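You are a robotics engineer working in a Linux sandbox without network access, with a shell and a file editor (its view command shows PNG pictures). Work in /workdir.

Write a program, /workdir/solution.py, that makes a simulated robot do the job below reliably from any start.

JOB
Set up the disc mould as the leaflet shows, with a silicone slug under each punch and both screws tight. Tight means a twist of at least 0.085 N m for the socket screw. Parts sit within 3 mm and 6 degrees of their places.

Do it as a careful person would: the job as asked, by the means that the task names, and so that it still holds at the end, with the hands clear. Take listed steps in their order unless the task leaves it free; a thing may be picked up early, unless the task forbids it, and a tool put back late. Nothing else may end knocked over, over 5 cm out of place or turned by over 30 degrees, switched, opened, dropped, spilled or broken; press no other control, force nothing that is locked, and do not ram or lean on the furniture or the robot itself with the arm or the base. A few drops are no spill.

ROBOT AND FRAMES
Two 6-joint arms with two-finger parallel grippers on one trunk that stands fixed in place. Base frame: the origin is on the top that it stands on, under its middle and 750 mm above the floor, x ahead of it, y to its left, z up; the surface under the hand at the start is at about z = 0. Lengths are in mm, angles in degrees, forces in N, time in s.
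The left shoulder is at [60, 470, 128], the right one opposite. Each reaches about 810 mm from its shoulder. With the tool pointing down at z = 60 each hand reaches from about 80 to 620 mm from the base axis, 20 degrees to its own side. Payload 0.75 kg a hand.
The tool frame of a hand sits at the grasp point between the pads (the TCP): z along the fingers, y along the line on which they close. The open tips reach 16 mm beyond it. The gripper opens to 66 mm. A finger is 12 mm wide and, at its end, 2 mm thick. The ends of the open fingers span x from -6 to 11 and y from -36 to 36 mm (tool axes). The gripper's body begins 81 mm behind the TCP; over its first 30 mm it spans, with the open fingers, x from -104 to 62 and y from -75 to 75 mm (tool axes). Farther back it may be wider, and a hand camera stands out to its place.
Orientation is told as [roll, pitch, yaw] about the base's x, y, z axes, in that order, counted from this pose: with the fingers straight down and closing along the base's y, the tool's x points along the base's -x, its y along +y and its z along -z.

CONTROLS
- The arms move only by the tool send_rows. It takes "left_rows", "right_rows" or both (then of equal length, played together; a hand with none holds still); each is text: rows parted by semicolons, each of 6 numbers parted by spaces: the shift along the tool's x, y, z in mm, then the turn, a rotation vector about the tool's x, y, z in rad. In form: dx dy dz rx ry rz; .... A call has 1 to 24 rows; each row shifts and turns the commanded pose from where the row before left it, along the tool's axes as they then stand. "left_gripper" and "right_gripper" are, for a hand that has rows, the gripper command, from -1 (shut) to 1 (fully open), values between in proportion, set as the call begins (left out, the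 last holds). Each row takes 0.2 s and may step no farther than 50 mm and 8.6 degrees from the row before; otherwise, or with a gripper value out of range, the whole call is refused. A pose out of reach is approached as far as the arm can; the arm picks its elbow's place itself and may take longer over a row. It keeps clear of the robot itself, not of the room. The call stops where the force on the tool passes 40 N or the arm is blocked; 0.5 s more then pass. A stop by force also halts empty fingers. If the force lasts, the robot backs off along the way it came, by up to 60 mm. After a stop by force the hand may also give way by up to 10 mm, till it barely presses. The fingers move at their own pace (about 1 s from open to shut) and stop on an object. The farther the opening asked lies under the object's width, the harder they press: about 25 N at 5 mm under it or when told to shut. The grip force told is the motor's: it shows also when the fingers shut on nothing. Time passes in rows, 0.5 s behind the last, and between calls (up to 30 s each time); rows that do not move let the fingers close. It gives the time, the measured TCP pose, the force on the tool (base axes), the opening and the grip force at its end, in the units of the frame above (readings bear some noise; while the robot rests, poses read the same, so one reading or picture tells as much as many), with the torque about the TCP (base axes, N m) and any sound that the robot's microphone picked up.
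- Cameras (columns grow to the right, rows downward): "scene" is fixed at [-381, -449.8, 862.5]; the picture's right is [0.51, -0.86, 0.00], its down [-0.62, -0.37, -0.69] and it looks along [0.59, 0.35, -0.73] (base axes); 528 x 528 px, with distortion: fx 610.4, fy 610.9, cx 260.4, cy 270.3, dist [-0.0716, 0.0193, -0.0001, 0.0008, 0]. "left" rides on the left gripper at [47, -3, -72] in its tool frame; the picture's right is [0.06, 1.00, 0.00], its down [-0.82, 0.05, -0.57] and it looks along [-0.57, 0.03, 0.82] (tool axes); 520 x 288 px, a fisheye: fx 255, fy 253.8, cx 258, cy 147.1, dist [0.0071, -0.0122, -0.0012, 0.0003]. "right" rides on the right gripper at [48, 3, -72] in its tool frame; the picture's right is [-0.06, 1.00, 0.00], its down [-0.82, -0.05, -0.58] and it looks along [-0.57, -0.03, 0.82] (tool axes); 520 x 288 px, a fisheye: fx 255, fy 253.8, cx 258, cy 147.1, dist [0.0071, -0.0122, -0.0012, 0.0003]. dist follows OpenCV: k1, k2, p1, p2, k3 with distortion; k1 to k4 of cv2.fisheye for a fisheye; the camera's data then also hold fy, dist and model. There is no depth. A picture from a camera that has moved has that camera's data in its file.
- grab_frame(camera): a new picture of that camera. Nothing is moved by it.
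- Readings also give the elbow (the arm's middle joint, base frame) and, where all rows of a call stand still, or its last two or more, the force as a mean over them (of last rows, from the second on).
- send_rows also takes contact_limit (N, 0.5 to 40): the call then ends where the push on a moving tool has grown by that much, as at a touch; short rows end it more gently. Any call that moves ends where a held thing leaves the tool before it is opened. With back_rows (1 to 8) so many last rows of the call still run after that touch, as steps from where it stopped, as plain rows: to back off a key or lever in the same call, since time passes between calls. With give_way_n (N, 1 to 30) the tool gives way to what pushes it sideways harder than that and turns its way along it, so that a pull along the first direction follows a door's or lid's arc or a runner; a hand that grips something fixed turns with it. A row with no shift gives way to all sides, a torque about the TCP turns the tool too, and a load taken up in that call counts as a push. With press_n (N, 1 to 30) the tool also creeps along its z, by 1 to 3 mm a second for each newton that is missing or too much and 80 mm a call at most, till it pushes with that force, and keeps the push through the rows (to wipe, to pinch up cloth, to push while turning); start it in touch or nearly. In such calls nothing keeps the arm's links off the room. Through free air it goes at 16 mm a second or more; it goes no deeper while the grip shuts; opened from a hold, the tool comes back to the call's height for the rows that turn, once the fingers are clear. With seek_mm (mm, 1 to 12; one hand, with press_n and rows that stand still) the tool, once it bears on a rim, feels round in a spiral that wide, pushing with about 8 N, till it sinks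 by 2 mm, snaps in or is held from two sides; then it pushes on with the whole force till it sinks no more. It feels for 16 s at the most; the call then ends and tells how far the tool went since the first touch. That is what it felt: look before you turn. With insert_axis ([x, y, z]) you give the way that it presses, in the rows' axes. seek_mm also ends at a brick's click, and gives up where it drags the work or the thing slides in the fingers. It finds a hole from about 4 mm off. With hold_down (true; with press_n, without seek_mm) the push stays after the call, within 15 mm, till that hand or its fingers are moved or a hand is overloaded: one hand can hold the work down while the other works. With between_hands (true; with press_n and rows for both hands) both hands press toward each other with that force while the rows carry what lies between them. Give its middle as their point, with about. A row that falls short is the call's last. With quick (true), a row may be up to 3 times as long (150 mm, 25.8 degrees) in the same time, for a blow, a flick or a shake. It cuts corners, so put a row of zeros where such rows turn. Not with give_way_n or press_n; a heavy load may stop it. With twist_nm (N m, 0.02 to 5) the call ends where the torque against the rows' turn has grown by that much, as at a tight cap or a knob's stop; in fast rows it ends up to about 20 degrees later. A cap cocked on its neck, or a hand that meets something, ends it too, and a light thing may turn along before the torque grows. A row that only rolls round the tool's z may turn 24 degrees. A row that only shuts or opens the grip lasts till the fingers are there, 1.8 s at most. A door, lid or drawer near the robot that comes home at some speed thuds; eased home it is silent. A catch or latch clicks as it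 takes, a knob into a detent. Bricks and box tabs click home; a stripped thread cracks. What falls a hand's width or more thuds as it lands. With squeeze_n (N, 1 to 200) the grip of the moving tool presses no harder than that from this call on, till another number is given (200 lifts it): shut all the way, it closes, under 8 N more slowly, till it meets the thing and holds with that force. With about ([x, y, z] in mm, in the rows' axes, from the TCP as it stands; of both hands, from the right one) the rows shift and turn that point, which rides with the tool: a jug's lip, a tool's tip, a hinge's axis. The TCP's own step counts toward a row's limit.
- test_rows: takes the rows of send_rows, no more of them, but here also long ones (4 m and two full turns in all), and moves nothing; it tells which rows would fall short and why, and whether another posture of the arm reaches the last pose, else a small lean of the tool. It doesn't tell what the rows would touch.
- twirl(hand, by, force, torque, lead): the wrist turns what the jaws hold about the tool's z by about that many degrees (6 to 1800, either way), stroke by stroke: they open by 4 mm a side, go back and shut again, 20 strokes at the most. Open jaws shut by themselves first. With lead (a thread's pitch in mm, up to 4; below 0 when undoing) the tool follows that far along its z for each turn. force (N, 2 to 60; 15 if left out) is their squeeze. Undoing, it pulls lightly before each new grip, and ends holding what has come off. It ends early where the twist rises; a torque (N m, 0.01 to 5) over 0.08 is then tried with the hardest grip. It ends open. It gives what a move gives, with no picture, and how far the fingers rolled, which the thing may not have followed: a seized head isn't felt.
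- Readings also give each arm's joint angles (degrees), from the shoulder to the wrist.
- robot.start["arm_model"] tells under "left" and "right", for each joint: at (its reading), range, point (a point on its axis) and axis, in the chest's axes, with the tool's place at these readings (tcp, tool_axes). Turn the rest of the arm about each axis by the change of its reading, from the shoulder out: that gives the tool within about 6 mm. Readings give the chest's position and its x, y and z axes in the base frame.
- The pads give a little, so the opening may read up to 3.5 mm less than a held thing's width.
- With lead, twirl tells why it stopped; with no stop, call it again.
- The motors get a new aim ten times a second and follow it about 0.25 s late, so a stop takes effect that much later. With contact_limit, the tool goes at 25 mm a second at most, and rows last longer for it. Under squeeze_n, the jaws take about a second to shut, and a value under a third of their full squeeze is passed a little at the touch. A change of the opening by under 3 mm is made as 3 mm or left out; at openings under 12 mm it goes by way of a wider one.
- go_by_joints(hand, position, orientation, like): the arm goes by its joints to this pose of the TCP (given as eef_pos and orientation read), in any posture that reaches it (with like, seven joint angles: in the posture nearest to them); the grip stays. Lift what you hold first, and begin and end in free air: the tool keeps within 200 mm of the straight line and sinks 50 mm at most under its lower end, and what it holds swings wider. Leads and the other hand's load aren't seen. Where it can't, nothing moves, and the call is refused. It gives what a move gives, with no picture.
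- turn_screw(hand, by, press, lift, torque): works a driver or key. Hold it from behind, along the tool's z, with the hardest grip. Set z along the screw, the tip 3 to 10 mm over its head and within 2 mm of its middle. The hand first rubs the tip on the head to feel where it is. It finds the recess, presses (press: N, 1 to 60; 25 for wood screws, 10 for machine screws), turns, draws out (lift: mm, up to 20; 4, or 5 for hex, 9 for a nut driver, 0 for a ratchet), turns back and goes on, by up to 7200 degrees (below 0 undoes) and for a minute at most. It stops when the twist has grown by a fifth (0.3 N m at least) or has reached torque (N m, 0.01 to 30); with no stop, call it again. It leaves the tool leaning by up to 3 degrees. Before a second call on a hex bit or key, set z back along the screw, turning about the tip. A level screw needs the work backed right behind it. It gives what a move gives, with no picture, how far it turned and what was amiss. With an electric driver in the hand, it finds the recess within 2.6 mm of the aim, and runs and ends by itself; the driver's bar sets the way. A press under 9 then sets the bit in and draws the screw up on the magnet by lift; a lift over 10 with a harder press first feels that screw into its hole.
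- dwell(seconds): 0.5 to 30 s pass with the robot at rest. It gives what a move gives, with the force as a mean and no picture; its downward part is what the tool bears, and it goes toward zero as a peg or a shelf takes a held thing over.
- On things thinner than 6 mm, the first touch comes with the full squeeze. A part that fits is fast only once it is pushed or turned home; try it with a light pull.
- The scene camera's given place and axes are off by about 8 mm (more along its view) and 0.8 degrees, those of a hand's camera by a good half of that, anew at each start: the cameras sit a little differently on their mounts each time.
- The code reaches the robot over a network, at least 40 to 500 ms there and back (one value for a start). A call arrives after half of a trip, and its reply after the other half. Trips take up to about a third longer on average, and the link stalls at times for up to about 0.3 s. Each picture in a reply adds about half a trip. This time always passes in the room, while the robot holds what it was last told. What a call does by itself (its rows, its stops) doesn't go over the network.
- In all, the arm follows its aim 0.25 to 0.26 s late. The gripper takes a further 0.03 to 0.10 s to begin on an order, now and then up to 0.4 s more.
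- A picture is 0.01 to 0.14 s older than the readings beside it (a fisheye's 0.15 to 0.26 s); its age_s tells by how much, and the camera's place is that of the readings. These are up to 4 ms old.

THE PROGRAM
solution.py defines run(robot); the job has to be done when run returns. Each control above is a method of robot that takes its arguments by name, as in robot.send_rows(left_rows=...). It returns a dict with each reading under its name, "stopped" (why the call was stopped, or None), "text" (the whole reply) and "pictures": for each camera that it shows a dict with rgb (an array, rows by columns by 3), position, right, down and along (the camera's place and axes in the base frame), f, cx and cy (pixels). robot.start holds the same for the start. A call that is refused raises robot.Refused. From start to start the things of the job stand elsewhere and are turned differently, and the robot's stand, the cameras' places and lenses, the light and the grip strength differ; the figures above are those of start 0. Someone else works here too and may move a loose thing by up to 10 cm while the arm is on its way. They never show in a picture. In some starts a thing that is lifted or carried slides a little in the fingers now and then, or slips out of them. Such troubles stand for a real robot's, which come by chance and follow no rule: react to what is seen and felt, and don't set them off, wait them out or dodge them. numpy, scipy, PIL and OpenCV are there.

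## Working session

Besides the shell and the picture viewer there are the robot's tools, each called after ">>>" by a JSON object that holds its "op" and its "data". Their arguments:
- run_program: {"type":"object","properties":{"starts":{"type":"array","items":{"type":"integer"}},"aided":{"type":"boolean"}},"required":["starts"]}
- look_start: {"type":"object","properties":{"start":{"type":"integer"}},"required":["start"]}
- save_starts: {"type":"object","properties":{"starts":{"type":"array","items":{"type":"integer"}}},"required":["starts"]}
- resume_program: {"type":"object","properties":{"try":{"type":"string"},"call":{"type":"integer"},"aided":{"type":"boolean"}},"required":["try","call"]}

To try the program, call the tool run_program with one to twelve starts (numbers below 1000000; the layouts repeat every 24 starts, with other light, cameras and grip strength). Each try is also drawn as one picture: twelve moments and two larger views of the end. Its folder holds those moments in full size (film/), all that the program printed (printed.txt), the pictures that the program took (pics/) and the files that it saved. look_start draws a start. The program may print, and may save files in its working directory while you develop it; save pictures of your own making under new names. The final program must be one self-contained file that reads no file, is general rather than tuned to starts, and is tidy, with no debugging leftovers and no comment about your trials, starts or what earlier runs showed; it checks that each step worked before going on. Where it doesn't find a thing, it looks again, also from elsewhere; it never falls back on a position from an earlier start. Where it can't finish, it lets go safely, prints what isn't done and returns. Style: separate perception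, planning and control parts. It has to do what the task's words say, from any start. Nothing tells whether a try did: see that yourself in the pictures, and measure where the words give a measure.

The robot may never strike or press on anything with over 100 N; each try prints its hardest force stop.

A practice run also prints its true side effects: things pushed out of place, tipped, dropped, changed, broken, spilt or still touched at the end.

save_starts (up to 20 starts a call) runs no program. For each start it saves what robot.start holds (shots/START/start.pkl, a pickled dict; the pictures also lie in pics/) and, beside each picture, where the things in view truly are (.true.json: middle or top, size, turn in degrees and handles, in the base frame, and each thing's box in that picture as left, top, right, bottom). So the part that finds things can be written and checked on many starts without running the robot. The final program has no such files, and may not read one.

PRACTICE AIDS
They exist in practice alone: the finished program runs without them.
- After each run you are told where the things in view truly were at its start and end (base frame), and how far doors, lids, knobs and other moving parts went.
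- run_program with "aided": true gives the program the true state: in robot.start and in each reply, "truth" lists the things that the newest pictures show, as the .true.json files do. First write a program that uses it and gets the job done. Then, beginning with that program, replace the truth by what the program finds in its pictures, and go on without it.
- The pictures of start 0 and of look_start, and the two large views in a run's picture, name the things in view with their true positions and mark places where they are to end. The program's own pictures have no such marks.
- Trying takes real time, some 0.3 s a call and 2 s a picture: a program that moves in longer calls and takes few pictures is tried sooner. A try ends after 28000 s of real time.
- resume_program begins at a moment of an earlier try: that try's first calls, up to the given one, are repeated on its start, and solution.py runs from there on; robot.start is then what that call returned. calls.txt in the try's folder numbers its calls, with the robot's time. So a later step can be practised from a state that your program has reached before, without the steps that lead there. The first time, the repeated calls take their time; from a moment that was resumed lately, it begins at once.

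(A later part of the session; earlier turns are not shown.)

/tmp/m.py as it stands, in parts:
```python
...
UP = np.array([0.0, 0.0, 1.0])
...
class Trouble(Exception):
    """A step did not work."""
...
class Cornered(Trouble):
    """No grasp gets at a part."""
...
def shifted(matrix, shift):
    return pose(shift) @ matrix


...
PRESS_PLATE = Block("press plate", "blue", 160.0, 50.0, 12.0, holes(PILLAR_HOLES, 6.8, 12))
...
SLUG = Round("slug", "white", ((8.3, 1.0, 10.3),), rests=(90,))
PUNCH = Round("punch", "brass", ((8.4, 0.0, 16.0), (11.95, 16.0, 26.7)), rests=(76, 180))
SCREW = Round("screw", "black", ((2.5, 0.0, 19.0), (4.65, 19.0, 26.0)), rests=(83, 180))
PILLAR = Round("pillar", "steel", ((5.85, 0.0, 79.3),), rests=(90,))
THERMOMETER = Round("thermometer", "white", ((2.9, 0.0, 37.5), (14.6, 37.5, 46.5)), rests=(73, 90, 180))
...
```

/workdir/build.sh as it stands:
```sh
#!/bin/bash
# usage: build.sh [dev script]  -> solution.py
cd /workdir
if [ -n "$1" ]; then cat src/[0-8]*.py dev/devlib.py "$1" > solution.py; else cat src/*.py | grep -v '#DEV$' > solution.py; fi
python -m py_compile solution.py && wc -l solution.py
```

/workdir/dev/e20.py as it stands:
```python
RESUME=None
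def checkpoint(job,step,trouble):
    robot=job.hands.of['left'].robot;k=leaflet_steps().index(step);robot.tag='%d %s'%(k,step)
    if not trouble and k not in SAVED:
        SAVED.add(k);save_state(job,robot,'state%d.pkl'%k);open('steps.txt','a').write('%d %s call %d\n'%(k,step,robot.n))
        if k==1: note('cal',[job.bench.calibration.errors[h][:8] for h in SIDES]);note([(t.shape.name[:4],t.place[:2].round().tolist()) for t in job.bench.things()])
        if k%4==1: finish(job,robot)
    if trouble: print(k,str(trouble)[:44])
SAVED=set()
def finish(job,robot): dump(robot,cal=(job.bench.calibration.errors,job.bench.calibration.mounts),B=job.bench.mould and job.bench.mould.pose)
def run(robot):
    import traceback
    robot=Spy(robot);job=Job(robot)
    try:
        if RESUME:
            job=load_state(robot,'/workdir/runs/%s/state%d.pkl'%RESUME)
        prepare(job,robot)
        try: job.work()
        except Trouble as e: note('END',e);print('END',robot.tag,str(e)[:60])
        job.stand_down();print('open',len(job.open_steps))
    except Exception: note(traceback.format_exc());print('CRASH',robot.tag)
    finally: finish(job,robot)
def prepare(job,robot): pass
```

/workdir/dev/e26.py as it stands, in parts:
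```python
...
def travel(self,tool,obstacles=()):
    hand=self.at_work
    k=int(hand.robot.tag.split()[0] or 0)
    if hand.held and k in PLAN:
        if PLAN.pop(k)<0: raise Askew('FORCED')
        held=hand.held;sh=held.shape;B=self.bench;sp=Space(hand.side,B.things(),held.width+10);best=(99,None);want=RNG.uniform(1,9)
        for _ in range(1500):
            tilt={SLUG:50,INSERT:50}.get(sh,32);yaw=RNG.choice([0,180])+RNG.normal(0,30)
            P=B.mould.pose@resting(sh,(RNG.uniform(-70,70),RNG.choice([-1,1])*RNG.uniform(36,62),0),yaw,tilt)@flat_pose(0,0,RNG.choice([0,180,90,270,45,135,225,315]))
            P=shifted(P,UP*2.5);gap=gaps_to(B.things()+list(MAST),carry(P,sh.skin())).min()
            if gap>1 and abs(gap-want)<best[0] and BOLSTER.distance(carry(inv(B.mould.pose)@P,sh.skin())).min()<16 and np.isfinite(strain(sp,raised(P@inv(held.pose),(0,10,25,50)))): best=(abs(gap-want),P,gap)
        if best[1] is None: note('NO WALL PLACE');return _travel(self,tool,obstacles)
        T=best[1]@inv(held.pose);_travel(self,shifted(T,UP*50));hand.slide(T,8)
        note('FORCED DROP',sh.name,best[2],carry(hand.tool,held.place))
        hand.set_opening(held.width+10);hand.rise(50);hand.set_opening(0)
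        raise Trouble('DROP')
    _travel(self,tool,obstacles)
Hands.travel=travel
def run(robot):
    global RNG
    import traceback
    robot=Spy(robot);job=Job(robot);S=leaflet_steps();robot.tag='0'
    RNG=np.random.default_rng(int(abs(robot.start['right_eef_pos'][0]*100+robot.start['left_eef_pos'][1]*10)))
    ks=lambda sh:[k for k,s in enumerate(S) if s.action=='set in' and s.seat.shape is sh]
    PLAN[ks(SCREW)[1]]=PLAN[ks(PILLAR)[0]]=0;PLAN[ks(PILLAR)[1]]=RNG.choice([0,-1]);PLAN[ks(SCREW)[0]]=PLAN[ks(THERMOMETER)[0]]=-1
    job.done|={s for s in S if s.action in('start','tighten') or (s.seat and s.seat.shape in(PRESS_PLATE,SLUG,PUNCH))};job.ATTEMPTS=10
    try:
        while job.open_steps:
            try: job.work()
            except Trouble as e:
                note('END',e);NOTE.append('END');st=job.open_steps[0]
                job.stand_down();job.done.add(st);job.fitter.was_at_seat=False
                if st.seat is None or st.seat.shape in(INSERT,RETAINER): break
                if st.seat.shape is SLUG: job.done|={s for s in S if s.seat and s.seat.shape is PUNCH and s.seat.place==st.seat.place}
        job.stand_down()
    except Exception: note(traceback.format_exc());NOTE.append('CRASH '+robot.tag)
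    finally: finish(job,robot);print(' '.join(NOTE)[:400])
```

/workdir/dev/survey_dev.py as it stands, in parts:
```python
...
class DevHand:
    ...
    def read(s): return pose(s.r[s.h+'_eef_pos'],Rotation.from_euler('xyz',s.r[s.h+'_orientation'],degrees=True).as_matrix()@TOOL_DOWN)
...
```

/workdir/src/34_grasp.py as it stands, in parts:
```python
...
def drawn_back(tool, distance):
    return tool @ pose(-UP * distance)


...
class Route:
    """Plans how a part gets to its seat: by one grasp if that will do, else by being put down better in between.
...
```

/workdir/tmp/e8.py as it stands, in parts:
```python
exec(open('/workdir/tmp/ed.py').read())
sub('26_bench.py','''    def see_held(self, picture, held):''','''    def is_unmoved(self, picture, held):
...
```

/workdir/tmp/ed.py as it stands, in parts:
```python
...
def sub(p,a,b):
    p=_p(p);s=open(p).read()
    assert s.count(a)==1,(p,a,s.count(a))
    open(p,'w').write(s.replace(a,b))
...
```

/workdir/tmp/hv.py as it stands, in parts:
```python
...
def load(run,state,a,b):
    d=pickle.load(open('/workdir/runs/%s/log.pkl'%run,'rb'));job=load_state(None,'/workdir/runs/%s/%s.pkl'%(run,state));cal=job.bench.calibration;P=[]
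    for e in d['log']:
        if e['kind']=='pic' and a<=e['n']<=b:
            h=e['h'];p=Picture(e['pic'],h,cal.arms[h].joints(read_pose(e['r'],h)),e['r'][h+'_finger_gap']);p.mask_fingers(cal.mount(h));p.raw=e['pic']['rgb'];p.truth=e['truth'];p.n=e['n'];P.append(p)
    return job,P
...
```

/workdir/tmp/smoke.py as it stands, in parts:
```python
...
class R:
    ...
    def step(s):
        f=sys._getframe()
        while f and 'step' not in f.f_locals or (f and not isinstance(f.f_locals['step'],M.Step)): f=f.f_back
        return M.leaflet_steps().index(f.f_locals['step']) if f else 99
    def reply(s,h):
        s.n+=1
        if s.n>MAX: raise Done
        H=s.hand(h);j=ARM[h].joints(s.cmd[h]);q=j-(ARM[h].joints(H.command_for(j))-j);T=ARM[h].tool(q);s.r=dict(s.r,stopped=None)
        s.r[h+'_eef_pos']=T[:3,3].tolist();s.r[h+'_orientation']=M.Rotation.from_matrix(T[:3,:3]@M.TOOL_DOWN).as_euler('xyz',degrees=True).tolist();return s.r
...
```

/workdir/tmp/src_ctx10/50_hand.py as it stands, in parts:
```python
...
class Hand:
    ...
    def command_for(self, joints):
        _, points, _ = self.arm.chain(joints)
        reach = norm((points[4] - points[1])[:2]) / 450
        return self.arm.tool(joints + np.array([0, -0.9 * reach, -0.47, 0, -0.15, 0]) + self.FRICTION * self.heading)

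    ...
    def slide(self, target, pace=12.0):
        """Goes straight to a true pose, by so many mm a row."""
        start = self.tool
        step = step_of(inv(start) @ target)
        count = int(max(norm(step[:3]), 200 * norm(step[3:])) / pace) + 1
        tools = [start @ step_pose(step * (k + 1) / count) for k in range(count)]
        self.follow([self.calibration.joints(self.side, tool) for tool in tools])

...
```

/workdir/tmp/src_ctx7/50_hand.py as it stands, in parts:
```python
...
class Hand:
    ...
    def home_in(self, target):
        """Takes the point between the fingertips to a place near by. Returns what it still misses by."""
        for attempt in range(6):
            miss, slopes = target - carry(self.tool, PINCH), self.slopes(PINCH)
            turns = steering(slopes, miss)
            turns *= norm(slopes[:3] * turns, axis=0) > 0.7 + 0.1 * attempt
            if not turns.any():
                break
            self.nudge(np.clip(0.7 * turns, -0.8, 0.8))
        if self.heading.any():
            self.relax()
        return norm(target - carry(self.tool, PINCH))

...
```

```bash
cd /workdir/runs && grep -c shove 042_*/notes.txt; grep -nE -B6 "TROUBLE.*stopped" 042_start104/notes.txt 042_start101/notes.txt | cut -c1-200; cat ../src/50_hand.py
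```

```text
042_start101/notes.txt:0
042_start104/notes.txt:0
042_start106/notes.txt:0
042_start107/notes.txt:0
042_start108/notes.txt:0
042_start109/notes.txt:0
042_start111/notes.txt:0
042_start81/notes.txt:0
042_start104/notes.txt-14-  82 cands slug [([156.0, -157.0], 0, 0, 2.37), ([92.0, -168.0], 0, 0, 1.78), ([138.0, -218.0], 0, 0, 0.98)]
042_start104/notes.txt-15-  82 == set in the insert at (24.0, 0.0) 
042_start104/notes.txt-16-  82  take insert left 0 270 24.5 42.5 look [70.97 84.03  0.  ] 0
042_start104/notes.txt-17-  86   spare insert 0.76 1.00 [-0.32 -0.85 -0.08 -0.28  0.   -0.  ]
042_start104/notes.txt-18-  88   spare insert 0.69 1.00 [-0.06 -0.26  0.23 -0.16  0.09 -0.  ]
042_start104/notes.txt-19-  94   shut 24.2 33.2 [ 0.13 -1.27 -0.36]
042_start104/notes.txt:20:  95 TROUBLE Trouble the left arm was stopped in row 7 (left hand): the held thing left the tool; the commanded pose is now the measured one 
--
042_start104/notes.txt-74- 190 == set in the insert at (-48.0, 0.0) 
042_start104/notes.txt-75- 190  take insert left -8 270 24.5 42.5 look [ 57.78 321.77   0.  ] 0
042_start104/notes.txt-76- 194   spare insert 0.80 1.00 [-0.14  0.15  0.18 -0.11 -0.01 -0.  ]
042_start104/notes.txt-77- 196   spare insert 0.74 1.00 [ 0.06 -0.25  0.15 -0.09  0.12  0.  ]
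042_start104/notes.txt-78- 200   shut 24.0 32.6 [-0.76  0.41 -0.23]
042_start104/notes.txt-79- 202   held 0.65 0.76 [ 0.14 -0.02  0.1  -0.3  -0.89 -0.06] slid 0.70 [ -4.02   0.13   2.68  -0.36 -10.18  -0.21] 24.0 
042_start104/notes.txt:80: 204 TROUBLE Trouble the left arm was stopped in row 5 (left hand): the held thing left the tool; the commanded pose is now the measured one 
--
042_start101/notes.txt-415- 784      sunk -1.9 lag 2.0 9.2
042_start101/notes.txt-416- 787 == set in the thermometer at (88.0, 0.0) 
042_start101/notes.txt-417- 787  take thermometer right 32 0 29.2 47.2 look [ 137.94 -182.8     3.  ] 73
042_start101/notes.txt-418- 791   spare thermometer 0.60 1.00 [-0.27  0.43 -0.04  0.05  0.18  0.54]
042_start101/notes.txt-419- 793   spare thermometer 0.60 1.00 [-0.13  0.32 -0.04  0.08  0.31  0.63]
042_start101/notes.txt-420- 800   shut 28.6 33.1 [-0.25  1.44 -0.37]
042_start101/notes.txt:421: 801 TROUBLE Trouble the right arm was stopped in row 6 (right hand): the held thing left the tool; the commanded pose is now the measured one 


# ======================================================================================================
# Control: one hand
# ======================================================================================================

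def read_pose(reply, side):
    angles = Rotation.from_euler("xyz", reply[f"{side}_orientation"], degrees=True)
    return pose(reply[f"{side}_eef_pos"], angles.as_matrix() @ TOOL_DOWN)


def rows_between(commands):
    return [step_of(inv(a) @ b) for a, b in zip(commands, commands[1:])]


class Hand:
    """Takes a hand to true poses. Its commands lead the soft joints by their sag and their friction."""

    FRICTION = np.array([0.17, 0.7, 0.33, 0.2, 0.25, 0.2])
    ROWS_PER_CALL = 24

    def __init__(self, robot, side, calibration):
        self.robot, self.side, self.calibration = robot, side, calibration
        self.arm = calibration.arms[side]
        self.reply = robot.start
        self.command = read_pose(self.reply, side)
        self.heading = np.zeros(6)
        self.held = None

    @property
    def joints(self):
        return self.arm.joints(read_pose(self.reply, self.side))

    @property
    def tool(self):
        return self.calibration.tool(self.side, self.joints)

    @property
    def opening(self):
        return self.reply[f"{self.side}_finger_gap"]

    @property
    def squeeze(self):
        return self.reply[f"{self.side}_gripper_force"]

    @property
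    def force(self):
        return np.array(self.reply[f"{self.side}_ft_force"])

    def grips(self, width):
        """Whether the shut fingers are on a thing of this width."""
        return -3.8 < self.opening - width < 1.8

    def call(self, control, **arguments):
        """Calls a control of the robot. Returns why it was stopped, if it was."""
        try:
            self.reply = control(**arguments)
        except self.robot.Refused as refusal:
            raise Trouble(f"the {self.side} arm refused a move: {refusal}") from None
        if self.reply["stopped"]:
            self.command = read_pose(self.reply, self.side)
        return self.reply["stopped"]

    def send(self, rows, **options):
        """Sends rows. Returns why they were stopped, if they were."""
        for first in range(0, len(rows), self.ROWS_PER_CALL):
            part = rows[first:first + self.ROWS_PER_CALL]
            text = "; ".join(" ".join(f"{value:.5f}" for value in row) for row in part)
            stopped = self.call(self.robot.send_rows, **{f"{self.side}_rows": text}, **options)
            if stopped:
                return stopped
            for row in part:
                self.command = self.command @ step_pose(row)
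        return None

    def insist(self, stopped):
        if stopped:
            raise Trouble(f"the {self.side} arm was {stopped}")

    def set_opening(self, opening):
        self.send(np.zeros((1, 6)), **{f"{self.side}_gripper": float(np.clip(2 * opening / WIDEST_OPENING - 1, -1, 1))})

    def command_for(self, joints):
        _, points, _ = self.arm.chain(joints)
        reach = norm((points[4] - points[1])[:2]) / 450
        return self.arm.tool(joints + np.array([0, -0.9 * reach, -0.47, 0, -0.15, 0]) + self.FRICTION * self.heading)

    def rows_along(self, path):
        """Rows that take the joint readings along a path."""
        before, commands = self.joints, [self.command]
        for joints in path:
            moves = np.abs(joints - before) > 0.04
            self.heading = np.where(moves, np.sign(joints - before), self.heading)
            before, start = np.where(moves, joints, before), commands[-1]
            step = step_of(inv(start) @ self.command_for(joints))
            count = int(max(norm(step[:3]) / 48, norm(step[3:]) / 0.147)) + 1
            commands += [start @ step_pose(step * (k + 1) / count) for k in range(count)]
        return rows_between(commands)

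    def follow(self, path):
        """Follows a path of joint readings, and comes to rest."""
        self.insist(self.send([*self.rows_along(path), np.zeros(6)]))

    def relax(self):
        """Commands the arm to stay where it is, so that it presses on nothing."""
        self.heading[:] = 0
        self.insist(self.send(self.rows_along([self.joints])))

    def regain_step(self):
        """Relaxes the arm by a command that is not a step from the last one, since a sum of rows drifts."""
        self.heading[:] = 0
        command = self.command_for(self.joints)
        angles = Rotation.from_matrix(command[:3, :3] @ TOOL_DOWN).as_euler("xyz", degrees=True)
        try:
            self.insist(self.call(self.robot.go_by_joints, hand=self.side, position=command[:3, 3].tolist(),
                                  orientation=angles.tolist(), like=self.reply[f"{self.side}_joint angles"]))
            self.command = command
        except Trouble:
            self.relax()

    def swing(self, *stations):
        """Goes through these joint readings in free air."""
        self.regain_step()
        stations = (self.joints,) + stations
        self.follow([joints for a, b in zip(stations, stations[1:]) for joints in self.arm.between(a, b)])

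    def slide(self, target, pace=12.0):
        """Goes straight to a true pose, by so many mm a row."""
        start = self.tool
        step = step_of(inv(start) @ target)
        count = int(max(norm(step[:3]), 200 * norm(step[3:])) / pace) + 1
        tools = [start @ step_pose(step * (k + 1) / count) for k in range(count)]
        self.follow([self.calibration.joints(self.side, tool) for tool in tools])

    def rise(self, height):
        self.slide(shifted(self.tool, UP * height), 8)

    def turn_joints(self, turns, **options):
        """Turns the joints' commands by these degrees, one row each. The other joints keep theirs, and stay stuck.

        Returns why it was stopped, if it was.
        """
        aim, commands = self.arm.joints(self.command), [self.command]
        for change in turns:
            heading = np.where(np.abs(change) > 1e-6, np.sign(change), self.heading)
            aim = aim + change + 0.8 * self.FRICTION * (heading - self.heading)
            self.heading = heading
            commands.append(self.arm.tool(aim))
        return self.send(rows_between(commands), **options)

    def nudge(self, *turns):
        self.insist(self.turn_joints(turns))

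    def slopes(self, point):
        """Shift of a point of the tool, and turn of the tool, per degree of each joint."""
        tool = self.tool
        return self.arm.jacobian(self.arm.joints(tool), carry(tool, point))

    def home_in(self, target):
        """Takes the point between the fingertips to a place near by. Returns what it still misses by.

        Nudges that do not arrive may have been cut short by the robot, and then the sum of rows is out of step.
        """
        for attempt in range(6):
            miss, slopes = target - carry(self.tool, PINCH), self.slopes(PINCH)
            turns = steering(slopes, miss)
            turns *= norm(slopes[:3] * turns, axis=0) > 0.7 + 0.1 * attempt
            if not turns.any():
                break
            self.nudge(np.clip(0.7 * turns, -0.8, 0.8))
        else:
            self.regain_step()
        if self.heading.any():
            self.relax()
        return norm(target - carry(self.tool, PINCH))

    def look(self):
        data = self.robot.grab_frame(camera=self.side)["pictures"][self.side]
        picture = Picture(data, self.side, self.joints, self.opening)
        if self.side in self.calibration.mounts:
            picture.mask_fingers(self.calibration.mount(self.side))
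        return picture
```

```bash
cd /workdir && python - <<'E'
import pickle,numpy as np
np.set_printoptions(precision=1,suppress=True,linewidth=200)
d=pickle.load(open('runs/042_start111/log.pkl','rb'))
L=d['log'];print(L[600].keys())
for i,e in enumerate(L):
    n=e.get('n',i)
    if 604<=n<=641:
        r=e['r'];k={a:b for a,b in e.get('k',e.get('args',{})).items()} if e['kind']!='pic' else {}
        rows=k.get('right_rows','');nr=rows.count(';')+1 if rows else 0
        s=np.array([x.split() for x in rows.split(';')],float).sum(0) if rows else ''
        print(n,e['kind'],nr,s,np.array(r['right_eef_pos']),np.array(r['right_ft_force']),r['right_finger_gap'],(r.get('stopped') or '')[:60])
E
sed -n 288,312p runs/042_start111/notes.txt | cut -c1-220
```

```text
dict_keys(['kind', 'n', 'k', 'r', 'tag'])
604 send_rows 7 [ 21.6   8.2 -46.6  -0.    0.    0. ] [ 45.2 -69.1  26.5] [-0.1 -0.8 -5.7] 29.9 
605 send_rows 1 [0. 0. 0. 0. 0. 0.] [ 45.2 -68.   28.5] [-1.1  1.5 -4.2] 29.9 
606 go_by_joints 0  [ 44.7 -67.2  28.9] [ 0.7  0.8 -0.4] 29.9 
607 send_rows 6 [-11.9 -10.8 -55.4  -0.    0.3  -0. ] [  24.6 -101.4   67.6] [-2.6  6.1 -2.5] 29.9 
608 pic 0  [  24.6 -101.4   67.6] [-2.6  6.1 -2.5] 29.9 
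609 send_rows 3 [-2.3  2.6 26.5 -0.  -0.  -0. ] [ 31.1 -90.8  46.9] [-0.6 -5.3  2.8] 29.9 
610 pic 0  [ 31.1 -90.8  46.9] [-0.6 -5.3  2.8] 29.9 
611 send_rows 8 [-1.8  1.3 39.9  0.   0.  -0. ] [ 35.6 -67.3  21.3] [ -0.7 -20.9  15. ] 29.2 
612 send_rows 1 [-1.3  2.8  1.9 -0.  -0.  -0. ] [ 35.7 -65.9  21.3] [ -1.1 -20.9  14.8] 29.5 
613 send_rows 1 [-1.2  2.7  1.2 -0.  -0.   0. ] [ 35.6 -65.8  21.3] [  0.3 -22.5  17.5] 29.5 
614 send_rows 1 [-2.1  2.8  1.2 -0.  -0.   0. ] [ 35.8 -65.7  21.2] [ -2.  -22.7  17.3] 29.5 
615 send_rows 1 [-1.   2.6  1.1 -0.  -0.   0. ] [ 36.3 -64.5  21. ] [ -3.8 -19.7  17.3] 29.9 
616 send_rows 1 [-0.9  2.1  0.4 -0.  -0.   0. ] [ 36.8 -64.   20.9] [ -5.3 -19.1  18. ] 29.9 
617 send_rows 1 [-0.8  1.6  0.3 -0.  -0.   0. ] [ 36.9 -63.9  20.8] [ -5.4 -15.7  15.8] 29.9 
618 send_rows 1 [ 11.  -17.2  -9.8   0.    0.   -0. ] [ 37.  -63.6  20.9] [-2.  -5.3  4.9] 29.9 
619 send_rows 1 [ 2.9  3.  -2.4 -0.   0.   0. ] [ 37.  -63.6  20.9] [-2.1 -3.3  2.6] 29.9 
620 send_rows 1 [-0.2  1.6 -0.2 -0.  -0.   0. ] [ 40.2 -63.2  21.3] [-0.3 -0.7  0.8] 29.5 
621 send_rows 1 [-0.6 -2.7 -0.5  0.  -0.   0. ] [ 39.9 -64.1  20.9] [1.  0.5 1. ] 29.9 
622 send_rows 1 [-0.7  0.1 -0.  -0.  -0.   0. ] [ 40.  -64.3  20.8] [-0.2  0.5 -0.2] 29.9 
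623 send_rows 1 [-0.7  0.1 -0.  -0.  -0.   0. ] [ 39.8 -63.7  21.2] [-0.3  1.6  0.5] 29.9 
624 send_rows 1 [-0.7  0.1 -0.  -0.  -0.   0. ] [ 39.9 -64.5  20.6] [0.4 0.8 1.4] 29.9 
625 send_rows 1 [-0.8  1.1  3.3 -0.  -0.  -0. ] [ 39.6 -63.9  20.6] [-1.3 -9.3  9.9] 29.5 
626 send_rows 1 [0. 0. 0. 0. 0. 0.] [ 35.5 -64.   19.1] [-1.2 -4.9  3.1] 10.8 
627 send_rows 7 [ 33.3   2.6 -35.5   0.    0.   -0. ] [ 36.7 -64.9  19.6] [-1.   1.8 -2.8] 10.8 
628 pic 0  [ 36.7 -64.9  19.6] [-1.   1.8 -2.8] 10.8 
629 send_rows 2 [-33.9  -6.2  35.5   0.   -0.   -0. ] [ 37.9 -57.3  18.9] [-0.2  1.3 -0.4] 10.8 stopped in row 2 (right hand): the force on the tool passed 
630 send_rows 1 [ 7.4 -0.7 -2.5  0.   0.   0. ] [ 37.9 -57.4  18.9] [-0.2  2.  -2.1] 10.8 
631 send_rows 7 [ 36.8   7.1 -37.9  -0.    0.    0. ] [ 38.  -57.7  19. ] [ 0.   1.3 -1.5] 10.8 
632 pic 0  [ 38.  -57.7  19. ] [ 0.   1.3 -1.5] 10.8 
633 send_rows 2 [-37.   -7.   37.5   0.   -0.   -0. ] [ 38.  -46.5  17.6] [-0.4  0.9 -0.9] 10.8 stopped in row 2 (right hand): the force on the tool passed 
634 send_rows 1 [ 7.4 -1.  -2.   0.   0.   0. ] [ 38.  -46.5  18. ] [ 0.4 -1.6 -3.8] 10.8 
635 send_rows 7 [ 40.1   4.5 -35.9  -0.    0.    0. ] [ 41.9 -44.6  67.8] [ 2.   1.5 -4.6] 10.8 
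636 pic 0  [ 41.9 -44.6  67.8] [ 2.   1.5 -4.6] 10.8 
637 send_rows 1 [-2.8  3.4  2.   0.  -0.   0. ] [ 41.6 -43.7  68.9] [-0.8  1.  -2.5] 10.8 
638 send_rows 7 [ 40.4   4.4 -36.3  -0.    0.    0. ] [ 41.5 -42.2 119.3] [ 0.   0.3 -5.8] 10.8 
639 send_rows 1 [-1.7 -1.1  1.5  0.  -0.   0. ] [ 41.4 -41.9 120.7] [ 2.  -2.  -4.2] 10.8 
640 send_rows 6 [ 30.7   3.3 -28.9  -0.    0.    0. ] [ 41.4 -41.2 158.8] [ 0.3  1.3 -6.5] 10.8 
641 go_by_joints 0  [ 41.9 -40.8 160.6] [0.8 1.3 0.6] 10.8 
 604  take pillar right -128 168 11.7 29.7 look [  39.39 -100.38    5.85] 90
 608 gleam 0.44 [ 42.75 -58.78   5.85]
 610 gleam 0.43 [ 42.54 -59.9    5.85]
 626   shut 10.8 30.7 [-4.43  2.46 -0.33]
 628   held 0.62 0.81 [ 0.31  0.83  0.51 -0.19  0.62  0.11] slid 0.64 [ 0.3   0.88  0.77 -0.29  0.13  0.04] 10.8 
 628 TROUBLE Askew this grasp of the pillar does not suit its seat 
 628 == set in the pillar at (56.0, -13.0) recover
 629 TROUBLE Trouble the right arm was stopped in row 2 (right hand): the force on the tool passed its limit at 40 N (the readings are from after the stop); the commanded pose is now the measured one 
 629 == set in the pillar at (56.0, -13.0) recover
 631 == set in the pillar at (56.0, -13.0) 
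 632   held 0.55 0.80 [-0.19  0.88  0.55 -0.25  0.23  0.2 ] slid 0.58 [-0.63  0.94  1.08 -0.37 -0.01  0.18] 10.8 
 632 TROUBLE Askew this grasp of the pillar does not suit its seat 
 632 == set in the pillar at (56.0, -13.0) recover
 633 TROUBLE Trouble the right arm was stopped in row 2 (right hand): the force on the tool passed its limit at 44 N (the readings are from after the stop); the commanded pose is now the measured one 
 633 == set in the pillar at (56.0, -13.0) recover
 635 == set in the pillar at (56.0, -13.0) 
 636   held 0.43 0.80 [ 0.3   0.23 -0.07  0.22  1.61 -0.49] slid 0.61 [-7.99  0.2   7.23  0.03 -6.95 -0.48] 10.8 ADOPT
 636 TROUBLE Askew this grasp of the pillar does not suit its seat 
 636 == set in the pillar at (56.0, -13.0) recover
 638  put down [ 368.04 -308.04    5.85] 90 -135
 638 TROUBLE Askew FORCED 
 638 == set in the pillar at (56.0, -13.0) recover
 640  put down [ 368.04 -308.04    5.85] 90 -135
 651      sunk -0.3 lag 2.2 5.9
 654 == set in the pillar at (56.0, -13.0) 
```

```bash
cd /workdir && python - <<'E'
import pickle,numpy as np,glob,re,collections
d=pickle.load(open('runs/042_start111/log.pkl','rb'))
for e in d['log']:
    if e['n'] in (611,612,627,631): print(e['n'],[k for k in e['r'] if 'left' not in k],e['r'].get('text','')[:900],'\n')
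E
sed -n 1,60p dev/devlib.py | cut -c1-220; sed -n 627,631p runs/042_start111/calls.txt | cut -c1-400
```

```text
611 ['stopped', 'text', 'clock', 'right_eef_pos', 'right_orientation', 'right_ft_force', 'right_moment', 'right_finger_gap', 'right_gripper_force', 'right_joint angles', 'right_elbow', "right joints allow a turn about the tool's z of", 'chest position', 'chest axes', 'truth'] clock: 977.4
left_eef_pos: [261.4, 333.8, 237.5]
left_orientation: [4.1, 21.1, -31.1]
left_ft_force: [0.7, 0.3, 0.3]
left_moment: [-0.03, 0.02, -0.02]
left_finger_gap: 65.9
left_gripper_force: 0.0
left_joint angles: [35.9, -8.3, 0.0, 100.2, -2.4, 109.5, 3.7]
left_elbow: [73.2, 461.0, 433.0]
right_eef_pos: [35.6, -67.3, 21.3]
right_orientation: [14.7, 37.6, -80.2]
right_ft_force: [-0.7, -20.9, 15.0]
right_moment: [-0.07, 0.09, -0.01]
right_finger_gap: 29.2
right_gripper_force: 0.0
right_joint angles: [101.0, 8.8, 0.0, 134.7, -93.3, 15.4, -85.7]
right_elbow: [40.0, -367.0, 415.1]
right joints allow a turn about the tool's z of: [0.0, -60.0]
chest position: [0.1, -0.1, 128.0]
chest axes: [[1.0, 0.0, 0.0], [0.0, 1.0, -0.0001], [0.0, 0.0001, 1.0]] 

612 ['stopped', 'text', 'clock', 'right_eef_pos', 'right_orientation', 'right_ft_force', 'right_moment', 'right_finger_gap', 'right_gripper_force', 'right_joint angles', 'right_elbow', "right joints allow a turn about the tool's z of", 'chest position', 'chest axes', 'truth'] clock: 978.5
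left_eef_pos: [261.4, 333.9, 237.5]
left_orientation: [4.1, 21.1, -31.1]
left_ft_force: [0.0, 0.1, 0.6]
left_moment: [0.01, 0.0, -0.02]
left_finger_gap: 65.9
left_gripper_force: 0.1
left_joint angles: [35.9, -8.3, 0.0, 100.2, -2.4, 109.5, 3.7]
left_elbow: [73.2, 461.0, 433.0]
right_eef_pos: [35.7, -65.9, 21.3]
right_orientation: [14.9, 37.6, -79.2]
right_ft_force: [-1.1, -20.9, 14.8]
right_moment: [-0.06, 0.0, 0.05]
right_finger_gap: 29.5
right_gripper_force: 0.1
right_joint angles: [100.7, 8.9, 0.0, 134.6, -94.4, 14.9, -85.5]
right_elbow: [40.0, -367.0, 415.1]
right joints allow a turn about the tool's z of: [0.0, -70.0]
chest position: [0.1, -0.1, 128.0]
chest axes: [[1.0, 0.0, 0.0], [0.0, 1.0, -0.0001], [0.0, 0.0001, 1.0]] 

627 ['stopped', 'text', 'clock', 'right_eef_pos', 'right_orientation', 'right_ft_force', 'right_moment', 'right_finger_gap', 'right_gripper_force', 'right_joint angles', 'right_elbow', 'right hand out of reach, approached as far as the arm can', "right joints allow a turn about the tool's z of", 'chest position', 'chest axes', 'truth'] clock: 996.2
left_eef_pos: [261.4, 333.9, 237.5]
left_orientation: [4.1, 21.1, -31.1]
left_ft_force: [-0.8, 0.8, -0.3]
left_moment: [0.03, -0.01, 0.0]
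left_finger_gap: 65.9
left_gripper_force: 0.1
left_joint angles: [35.9, -8.3, 0.0, 100.2, -2.4, 109.5, 3.7]
left_elbow: [73.2, 461.0, 433.0]
right_eef_pos: [36.7, -64.9, 19.6]
right_orientation: [11.0, 37.2, -85.5]
right_ft_force: [-1.0, 1.8, -2.8]
right_moment: [0.08, -0.09, 0.02]
right_finger_gap: 10.8
right_gripper_force: 30.9
right_joint angles: [100.4, 9.3, 0.0, 133.5, -86.0, 14.6, -89.4]
right_elbow: [41.0, -365.1, 414.0]
right hand out of reach, approached as far as the arm can: row 1 (row 1: the arm would meet the robot's body; short by 3.0 mm and 0.0 degrees)
right joints allow a turn about the tool's z of: [0.0, -70.0]
chest position: [0.1, -0.1, 128.0]
chest axes: [[1.0, 0.0, 0.0], [0.0, 1.0, 0.0], [0.0, 0.0, 1.0]] 

631 ['stopped', 'text', 'clock', 'right_eef_pos', 'right_orientation', 'right_ft_force', 'right_moment', 'right_finger_gap', 'right_gripper_force', 'right_joint angles', 'right_elbow', 'right hand out of reach, approached as far as the arm can', "right joints allow a turn about the tool's z of", 'chest position', 'chest axes', 'stops so far', 'truth'] clock: 1000.6
left_eef_pos: [261.4, 333.9, 237.5]
left_orientation: [4.1, 21.1, -31.1]
left_ft_force: [0.0, 0.2, 0.5]
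left_moment: [0.02, 0.03, 0.01]
left_finger_gap: 65.9
left_gripper_force: 0.0
left_joint angles: [35.9, -8.3, 0.0, 100.2, -2.4, 109.5, 3.7]
left_elbow: [73.2, 461.0, 433.0]
right_eef_pos: [38.0, -57.7, 19.0]
right_orientation: [9.8, 39.6, -88.0]
right_ft_force: [0.0, 1.3, -1.5]
right_moment: [0.27, -0.21, -0.03]
right_finger_gap: 10.8
right_gripper_force: 31.5
right_joint angles: [100.2, 10.4, 0.0, 133.3, -97.2, 15.1, -76.1]
right_elbow: [40.1, -359.1, 412.1]
right hand out of reach, approached as far as the arm can: row 1 (row 1: the arm would meet the robot's body; short by 14.0 mm and 1.0 degrees)
right joints allow a turn about the tool's z of: [0.0, -80.0]
chest position: [0.1, -0.1, 128.0]
chest axes: [[1.0, 0.0, 0.0], [0.0, 1.0, 0.0], [0.0, 0.0, 1.0]]
stops so far: 



# ---- dev only ----
import pickle
np.set_printoptions(precision=2,suppress=True,linewidth=200)
LOG=[];TXT=[]
def note(*a): TXT.append('%4d '%(LOG[-1]['n'] if LOG else 0)+' '.join(str(x) for x in a))
class Spy:
    def __init__(s,robot): s._r=robot;s.start=robot.start;s.Refused=robot.Refused;s.last=robot.start;s.n=0;s.tag=''
    def __getattr__(s,name):
        f=getattr(s._r,name)
        def g(**k):
            r=f(**k);s.n+=1
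            if name=='grab_frame': LOG.append(dict(kind='pic',n=s.n,tag=s.tag,h=k['camera'],r=s.last,pic=r['pictures'][k['camera']],truth=r.get('truth')))
            else:
                rr={a:b for a,b in r.items() if a!='pictures'};LOG.append(dict(kind=name,n=s.n,k=k,r=rr,tag=s.tag))
                if name!='test_rows': s.last=rr
            return r
        return g
def dump(robot,**extra):
    pickle.dump(dict(log=LOG,start=robot.start,**extra),open('log.pkl','wb'));open('notes.txt','w').write('\n'.join(TXT)+'\n')
def tpose(t): return flat_pose(t['centre'][0],t['centre'][1],t['yaw'],t['foot_top_z'][0])
def nominal_mount(start,h):
    p=start['pictures'][h];return inv(read_pose(start,h))@pose(p['position'],Rotation.from_matrix(np.c_[p['right'],p['down'],p['along']]).as_matrix())
DEG=np.array([1,1,1,57.3,57.3,57.3])
NAMES={'cavity insert':INSERT,'retainer plate':RETAINER,'press plate':PRESS_PLATE,'brass punch':PUNCH,'silicone slug':SLUG,'socket screw':SCREW,'guide pillar':PILLAR,'stem thermometer':THERMOMETER,'mould bolster':BOLSTER
def true_of(seat,bench):
    T=next((e['truth'] for e in LOG[::-1] if e['kind']=='pic'),None) or [];p=carry(bench.mould.pose,(*seat.place,0))
    return [(t['foot_top_z'],t['tilt'],t['yaw']) for t in T if NAMES.get(t['name']) is seat.shape and norm(t['centre'][:2]-p[:2])<17]
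def _fixed():
    d={k:v for k,v in globals().items() if isinstance(v,(Round,Block))}
    d.update({'seat%d'%k:m for k,m in enumerate(SEATS)});return d
CLASSES=lambda:{k:v for k,v in globals().items() if isinstance(v,type) and v.__module__==__name__}
def save_state(F,robot,name):
    ids={id(v):k for k,v in {**_fixed(),**CLASSES()}.items()};ids[id(robot)]='robot'
    class P(pickle.Pickler):
        def persistent_id(s,o): return ids.get(id(o))
    with open(name,'wb') as f:P(f).dump(F)
def load_state(robot,name):
    d={**_fixed(),**CLASSES(),'robot':robot}
    class U(pickle.Unpickler):
        def persistent_load(s,k): return d[k]
    return U(open(name,'rb')).load()
def true_play():
    T={t['name']:t for t in next((e['truth'] for e in LOG[::-1] if e['kind']=='pic'),None) or []}
    if 'mould bolster' in T and 'press plate' in T: return carry(inv(tpose(T['mould bolster'])),T['press plate']['centre'])[:2]+(12,0)
627 996.2 s send_rows
628 996.6 s grab_frame
629 998.4 s send_rows
630 999.5 s send_rows
631 1000.6 s send_rows
```

```bash
cd /workdir && cat > tmp/oor.py <<'E'
import pickle,numpy as np,glob,sys
from multiprocessing import Pool
def f(p):
    d=pickle.load(open(p,'rb'));out=[]
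    for e in d['log']:
        if e['kind']!='pic':
            for k,v in e['r'].items():
                if 'out of reach' in k or 'short' in k:
                    rows=[x for a,x in e['k'].items() if a.endswith('rows')]
                    out.append('%s %d %s | %d rows | %s %s'%(p.split('/')[1],e['n'],e['tag'][:22],rows[0].count(';')+1 if rows else 0,k[:12],str(v)[:110]))
    return out
P=[p for r in sys.argv[1:] for p in sorted(glob.glob('runs/%s_*/log.pkl'%r))];print(len(P))
for o in Pool(2).imap(f,P):
    for s in o[:6]: print(s)
    if len(o)>6: print('   ...',len(o))
E
ls runs | cut -c1-3 | uniq -c | tail -12; timeout 500 python tmp/oor.py 036 037 038 040 041 042
```

```text
      4 031
     10 032
     10 033
     12 034
      1 035
      1 036
     12 037
     12 038
     12 039
      1 040
     12 041
      8 042
45
038_start71 818 13 set in the slug at  | 4 rows | right hand o row 2 (row 2: the arm would meet the robot's body; short by 5.0 mm and 0.0 degrees)
038_start72 1034 16 set in the punch at | 1 rows | right hand o row 1 (row 1: the arm would meet the robot's body; short by 3.0 mm and 1.0 degrees)
041_start102 106 1 set in the insert at | 7 rows | left hand ou row 5 (row 5: joint 5 at its end (1 is at the shoulder); short by 6.0 mm and 0.0 degrees)
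041_start106 675 14 set in the punch at | 8 rows | right hand o row 1 (row 1: the arm would meet the robot's body; short by 10.0 mm and 2.0 degrees)
041_start106 677 14 set in the punch at | 9 rows | right hand o row 6 (row 6: joint 5 at its end (1 is at the shoulder); short by 5.0 mm and 2.0 degrees)
041_start106 679 14 set in the punch at | 1 rows | right hand o row 1 (row 1: joint 5 at its end (1 is at the shoulder); short by 29.0 mm and 1.0 degrees)
042_start107 623 7 set in the screw at  | 4 rows | left hand ou row 3 (row 3: the arm would meet the robot's body; short by 5.0 mm and 0.0 degrees)
042_start107 624 7 set in the screw at  | 1 rows | left hand ou row 1 (row 1: the arm would meet the robot's body; short by 4.0 mm and 1.0 degrees)
042_start107 625 7 set in the screw at  | 1 rows | left hand ou row 1 (row 1: the arm would meet the robot's body; short by 5.0 mm and 1.0 degrees)
042_start107 626 7 set in the screw at  | 1 rows | left hand ou row 1 (row 1: the arm would meet the robot's body; short by 5.0 mm and 1.0 degrees)
042_start107 627 7 set in the screw at  | 1 rows | left hand ou row 1 (row 1: the arm would meet the robot's body; short by 4.0 mm and 1.0 degrees)
042_start107 628 7 set in the screw at  | 1 rows | left hand ou row 1 (row 1: the arm would meet the robot's body; short by 4.0 mm and 1.0 degrees)
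   ... 13
042_start111 564 18 set in the pillar a | 7 rows | right hand o row 3 (row 3: the arm would meet the robot's body; short by 3.0 mm and 0.0 degrees)
042_start111 565 18 set in the pillar a | 1 rows | right hand o row 1 (row 1: the arm would meet the robot's body; short by 4.0 mm and 0.0 degrees)
042_start111 566 18 set in the pillar a | 1 rows | right hand o row 1 (row 1: the arm would meet the robot's body; short by 5.0 mm and 0.0 degrees)
042_start111 567 18 set in the pillar a | 1 rows | right hand o row 1 (row 1: the arm would meet the robot's body; short by 5.0 mm and 0.0 degrees)
042_start111 568 18 set in the pillar a | 1 rows | right hand o row 1 (row 1: the arm would meet the robot's body; short by 5.0 mm and 0.0 degrees)
042_start111 569 18 set in the pillar a | 1 rows | right hand o row 1 (row 1: the arm would meet the robot's body; short by 5.0 mm and 0.0 degrees)
   ... 20
```

```bash
cd /workdir && python - <<'E'
exec(open('/workdir/tmp/ed.py').read())
sub('50_hand.py','''    def grips(self, width):''','''    @property
    def fell_short(self):
        """Whether the robot has cut the last rows short, to spare its own body or a joint."""
        return "out of reach" in self.reply["text"]

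    def grips(self, width):''')
sub('50_hand.py','''            if stopped:
                return stopped
            for row in part:
''','''            if stopped:
                return stopped
            if self.fell_short:
                self.command = self.command_for(self.joints)
                break
            for row in part:
''')
sub('50_hand.py','''        self.slide(shifted(self.tool, UP * height), 8)
''','''        """Goes straight up; or back along the fingers, where the robot will not have that."""
        self.slide(shifted(self.tool, UP * height), 8)
        if self.fell_short:
            self.slide(drawn_back(self.tool, height), 8)
''')
sub('50_hand.py','''        """Takes the point between the fingertips to a place near by. Returns what it still misses by.

        Nudges that do not arrive may have been cut short by the robot, and then the sum of rows is out of step.
        """''','''        """Takes the point between the fingertips to a place near by. Returns what it still misses by."""''')
E
cat src/52_insert.py; grep -nE "==|TROUBLE|FORCED|take|shove|near|put down|spare" runs/042_start107/notes.txt | sed -n '/== set in the screw at (56/,/set in the pillar/p' | cut -c1-170 | head -50
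```

```text
# ======================================================================================================
# Control: setting a held part into a hole, and turning a screw
# ======================================================================================================

class Probe:
    """Fine moves of a held part's foot, made with as few joints as will do.

    The force readings are too rough for light parts. A touch shows instead as a lag: the foot stays behind its
    command, and the soft arm presses with about 1.5 N for each millimetre of it. Sideways the wrist gives easily,
    so a chamfer guides the part.
    """

    TOUCH = 3.0
    ENTRY = 2.6
    MOST_FORCE = 10.0

    def __init__(self, hand):
        self.hand, self.held = hand, hand.held
        self.free_lag = self.lag

    @property
    def pose(self):
        return self.hand.tool @ self.held.pose

    @property
    def height(self):
        return self.pose[2, 3]

    @property
    def lag(self):
        hand = self.hand
        return carry(hand.arm.tool(hand.joints) - hand.command, self.held.place)[2]

    @property
    def slopes(self):
        return self.hand.slopes(self.held.place)

    def bears(self, lag, firmness=1.0):
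        """Whether the foot stays so far behind, or the force on it is more than friction accounts for."""
        return self.lag - self.free_lag > lag * firmness or self.hand.force[2] > self.MOST_FORCE * firmness

    def back_off(self, rise=5.0):
        """Lifts the foot clear, by the shoulder alone."""
        height = self.height + rise
        for _ in range(8):
            if self.height > height:
                break
            self.hand.nudge(SHOULDER * max(rise, 2.0) / self.slopes[2, 1])

    def centre(self, place):
        """Lifts the foot just off what it rests on, and steers it over a place."""
        self.back_off(1.0)
        for _ in range(2):
            if self.hand.home_in(carry(self.hand.tool, PINCH) + (place - self.pose[:3, 3]) * (1, 1, 0)) < 1.2:
                break
        note('     centred', self.pose[:3, 3] - place)  #DEV

    def enter(self, goal):
        """Comes down by the shoulder while waist and wrist steer. Tells whether the foot went in at the goal pose."""
        flat = isinstance(self.held.shape, Block)
        self.free_lag, tolerance = np.inf, 0.6
        for _ in range(36):
            before, slopes, off = self.height, self.slopes, pose_gap(goal, self.pose)
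            gap = -off[2]
            if gap < -self.ENTRY:
                return True
            if gap < 1.5 and not np.isfinite(self.free_lag):
                self.free_lag = self.lag
            if self.bears(self.TOUCH if gap < 1.5 else 2 * self.TOUCH):
                return False
            steer = steering(slopes, off[:3], off[5] if flat else None) * (1 - SHOULDER)
            miss = norm((slopes @ steer)[[0, 1, 5]] * (1, 1, 65 * flat))
            steers = miss > (0.4 if gap > 0.8 else 1.1)
            waits = gap < 4 and miss > tolerance and steers
            tolerance += 0.12 * waits
            down = 0 if waits else np.clip(gap - 2.5, 1.7, 3)
            self.hand.nudge(np.clip(0.6 * steer, -0.8, 0.8) * steers - SHOULDER * down / slopes[2, 1])
            note('     gap %.1f miss %.1f down %.1f lag %.1f' % (gap, miss, down, self.lag - self.free_lag), (self.pose - goal)[:3, 3], self.hand.force[2])  #DEV
            if down and goal[2, 3] + 0.8 < self.height < before - 0.8:
                self.free_lag = self.lag
        return False

    def sink(self, height, firmness=1.0):
        """Goes straight down to a height, or until it bears on something."""
        for _ in range(40):
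            if self.height < height or self.bears(self.TOUCH + 1, firmness):
                break
            self.hand.nudge(np.linalg.solve(self.slopes, np.r_[0, 0, -2.2, 0, 0, 0]))
        note('     sunk %.1f lag %.1f' % (self.height - height, self.lag - self.free_lag), self.hand.force[2])  #DEV

    def wiggle(self, radius, twist):
        """Leans round a circle by waist and wrist, and twists to and fro by some degrees."""
        slopes = self.slopes
        across, along = radius / norm(slopes[:2, 0]), radius / norm(slopes[:3, 4])
        offsets = [np.sin(angle / 4) * (WAIST * across * np.cos(angle) + PITCH * along * np.sin(angle)
                                        + ROLL * twist * np.sin(1.5 * angle))
                   for angle in np.linspace(0, 4 * np.pi, 17)]
        self.hand.nudge(*np.diff(offsets, axis=0))

    def work_in(self, height):
        """Gets a part that binds in its hole down to a height, by rocking it under an ever firmer push."""
        for firmness in (1.5, 2.0, 2.5, 2.5, 2.5, 2.5, 2.5, 2.5):
            self.sink(height, firmness)
            if self.height < height:
                return
            self.wiggle(6.0, 6.0)


class Turner:
    """Turns a screw with the fingertips, stroke by stroke. The wrist alone moves, so that the arm keeps its height."""

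    SLOW, QUICK = 8.0, 21.0   # degrees a row

    def __init__(self, hand, foot, first, last):
        self.hand, self.foot, self.first, self.span = hand, foot, first, first - last
        self.squeeze = 0.0

    @property
    def start(self):
        return turning_pose(self.foot, self.first)

    @property
    def advance(self):
        """How far one stroke takes a free screw down."""
        return SCREW_PITCH * self.span / 360

    def roll(self, degrees, pace, **options):
        """Rolls clockwise around the point between the fingertips. Returns why it was stopped, if it was."""
        arm, count = self.hand.arm, int(abs(degrees) / pace) + 1
        path = [self.hand.joints]
        centre = carry(arm.tool(path[0]), PINCH)
        for _ in range(count):
            joints = path[-1] + ROLL * arm.sign * degrees / count
            point = carry(arm.tool(joints), PINCH)
            joints[3:5] += np.linalg.solve(arm.jacobian(joints, point)[:2, 3:5], (centre - point)[:2])
            path.append(joints)
        return self.hand.turn_joints([*np.diff(path, axis=0), np.zeros(6)], quick=pace > self.SLOW, **options)

    def stroke(self, pace, **options):
        """Grips the head, rolls, opens and rolls back. Tells whether the twist asked for has ended the roll."""
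        hand = self.hand
        if norm(pose_gap(hand.tool, self.start)[:3]) > 4:
            hand.slide(self.start, 5)
        hand.regain_step()
        if hand.home_in(carry(self.start, PINCH)) > 1.8:
            hand.home_in(carry(self.start, PINCH))
        hand.set_opening(0)
        gripped, self.squeeze, before = hand.grips(2 * SCREW.radius), hand.squeeze, hand.joints[5]
        was = hand.opening, carry(hand.tool, PINCH) - carry(self.start, PINCH)  #DEV
        stopped = gripped and self.roll(self.span, pace, **options)
        note('  stroke', pace, options, *was, self.squeeze, hand.opening, carry(hand.tool, PINCH) - carry(self.start, PINCH), 'turned %.0f' % abs(hand.joints[5] - before), stopped and stopped[:90])  #DEV
        if stopped:
            hand.relax()
        hand.set_opening(TURNING_OPENING)
        if not gripped:
            raise Absent("the fingers find no screw's head")
        hand.insist(self.roll((before - hand.joints[5]) * hand.arm.sign, self.QUICK))
        return "torque grew" in (stopped or "")

    def reaches(self, twist, strokes):
        """Whether the screw bears this twist, in N m, within so many strokes."""
        return any(self.stroke(self.SLOW, twist_nm=twist) for _ in range(strokes))
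139: 314 == set in the screw at (56.0, 13.0) 
140: 314  take screw right -48 180 9.3 27.3 look [  28.32 -141.82    2.48] 83
141: 318   spare screw 0.43 1.00 [ 6.22 -5.16 -0.02  0.02 -0.06 -3.19]
142: 318 TROUBLE Absent the screw is not where it was 
143: 318 == set in the screw at (56.0, 13.0) recover
144: 320 == set in the screw at (56.0, 13.0) 
146: 336   spare screw 0.52 0.64 [-2.04  1.03 -0.11 -0.01  0.    0.  ]
147: 336  take screw right 0 60 9.3 27.3 look [ 296.8  -159.17   13.  ] 0
149: 340   spare screw 0.22 0.69 [ 1.3  -1.07 -0.01  0.01  0.    0.  ]
150: 340 TROUBLE Absent the screw is not where it was 
151: 340 == set in the screw at (56.0, 13.0) recover
152: 342 == set in the screw at (56.0, 13.0) 
154: 358   spare screw 0.31 0.65 [ 0.15 -0.08 -0.   -0.    0.01  0.  ]
156: 358   spare screw 0.31 0.65 [-0.5  -0.93 -0.01  0.01  0.01  0.  ]
158: 358   spare screw 0.29 0.65 [ 0.15  0.06 -0.    0.   -0.    0.  ]
160: 358   spare screw 0.32 0.65 [ 1.02  1.23 -0.01  0.    0.01  0.  ]
162: 358   spare screw 0.25 0.64 [ 1.3  -0.08  0.02 -0.    0.02 -0.  ]
164: 358   spare screw 0.35 0.62 [-1.95 -0.84 -0.02 -0.   -0.01 -0.  ]
166: 358   spare screw 0.30 0.70 [ 2.49  0.2   0.   -0.    0.02 -0.  ]
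168: 358   spare screw 0.32 0.62 [-2.3   1.87 -0.05 -0.03 -0.01 -0.  ]
170: 358 near screw [ 297. -159.   26.] 4 None
172: 382   spare screw 0.41 0.64 [-0.48 -0.96 -0.02  0.01 -0.    0.  ]
174: 382   spare screw 0.36 0.62 [-1.15 -0.23 -0.02  0.01 -0.01  0.  ]
176: 382   spare screw 0.32 0.66 [ 3.06 -0.06  0.07 -0.    0.01 -0.  ]
178: 382   spare screw 0.39 0.63 [ 0.06 -0.83 -0.    0.    0.    0.  ]
180: 382   spare screw 0.33 0.70 [ 1.65 -0.81  0.01 -0.    0.01  0.  ]
182: 382   spare screw 0.32 0.65 [ 0.49  0.4   0.   -0.01  0.01  0.  ]
184: 382   spare screw 0.39 0.66 [-0.39 -0.13 -0.01  0.   -0.    0.  ]
186: 382   spare screw 0.37 0.62 [-0.99  0.24 -0.01  0.   -0.01  0.  ]
188: 382   spare screw 0.29 0.66 [ 2.89  0.27  0.07 -0.01  0.01 -0.  ]
190: 382   spare screw 0.38 0.62 [-0.19  1.87 -0.01 -0.01  0.   -0.  ]
192: 382   spare screw 0.39 0.69 [ 0.53 -0.96 -0.   -0.   -0.01  0.  ]
194: 382   spare screw 0.40 0.80 [-1.15  0.35 -0.    0.01 -0.    0.  ]
198: 395   spare screw 0.44 0.64 [-0.93 -0.14 -0.04  0.    0.   -0.  ]
200: 395   spare screw 0.48 0.64 [-1.01 -0.48 -0.05 -0.    0.01  0.  ]
202: 395   spare screw 0.52 0.64 [-1.68  0.79 -0.09 -0.01  0.01  0.  ]
204: 395   spare screw 0.50 0.64 [-1.88  1.09 -0.11 -0.01  0.01  0.  ]
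205: 395  take screw right 0 60 9.3 27.3 look [ 304.27 -200.5    13.  ] 0
207: 399   spare screw 0.20 0.69 [ 1.25 -1.5  -0.01  0.01 -0.01  0.  ]
208: 399 TROUBLE Absent the screw is not where it was 
209: 399 == set in the screw at (56.0, 13.0) recover
210: 401 == set in the screw at (56.0, 13.0) 
212: 417   spare screw 0.27 0.62 [-1.08 -1.23 -0.03  0.03 -0.02  0.  ]
214: 417   spare screw 0.29 0.63 [ 0.16 -1.01 -0.   -0.    0.01  0.  ]
216: 417   spare screw 0.26 0.66 [-0.05 -1.91 -0.04  0.04 -0.    0.  ]
218: 417   spare screw 0.25 0.69 [-0.52 -1.03  0.    0.   -0.    0.  ]
220: 417   spare screw 0.29 0.65 [-0.11  0.04 -0.    0.   -0.    0.  ]
222: 417   spare screw 0.30 0.65 [-1.08 -1.8  -0.01  0.02  0.01 -0.  ]
224: 417   spare screw 0.30 0.65 [-0.68  0.13 -0.   -0.   -0.    0.  ]
226: 417   spare screw 0.32 0.65 [-0.52  0.07 -0.01  0.01 -0.    0.  ]
```

```bash
cd /workdir && python - <<'E'
s=open('dev/e26.py').read()
s=s.replace("PLAN[ks(SCREW)[1]]=PLAN[ks(PILLAR)[0]]=0;PLAN[ks(PILLAR)[1]]=RNG.choice([0,-1]);PLAN[ks(SCREW)[0]]=PLAN[ks(THERMOMETER)[0]]=-1","PLAN[ks(SCREW)[1]]=PLAN[ks(PILLAR)[1]]=0")
s=s.replace("(PRESS_PLATE,SLUG,PUNCH)","(PRESS_PLATE,SLUG,PUNCH,THERMOMETER)")
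s=s.replace("        raise Trouble('DROP')","        CORNER.append(1);raise Trouble('DROP')")
s=s.replace("def run(robot):","""CORNER=[];_grasp=Route.grasp
def grasp(self,parts):
    if CORNER and any(p in self.bench.loose for p in parts): CORNER.pop();raise Cornered('FORCED CORNER')
    return _grasp(self,parts)
Route.grasp=grasp
def run(robot):""")
open('dev/e27.py','w').write(s)
E
./build.sh dev/e20.py && timeout 500 python tmp/smoke.py 037_start54 200 2>&1 | tail -5; ./build.sh dev/e27.py
```

```text
3115 solution.py
  82 == set in the insert at (24.0, 0.0) 
 118 == set in the insert at (-12.0, 0.0) 
 153 == set in the insert at (-48.0, 0.0) 
 187 == set in the retainer plate at (-12.0, 0.0) 
calls 202 67 s
3145 solution.py
```

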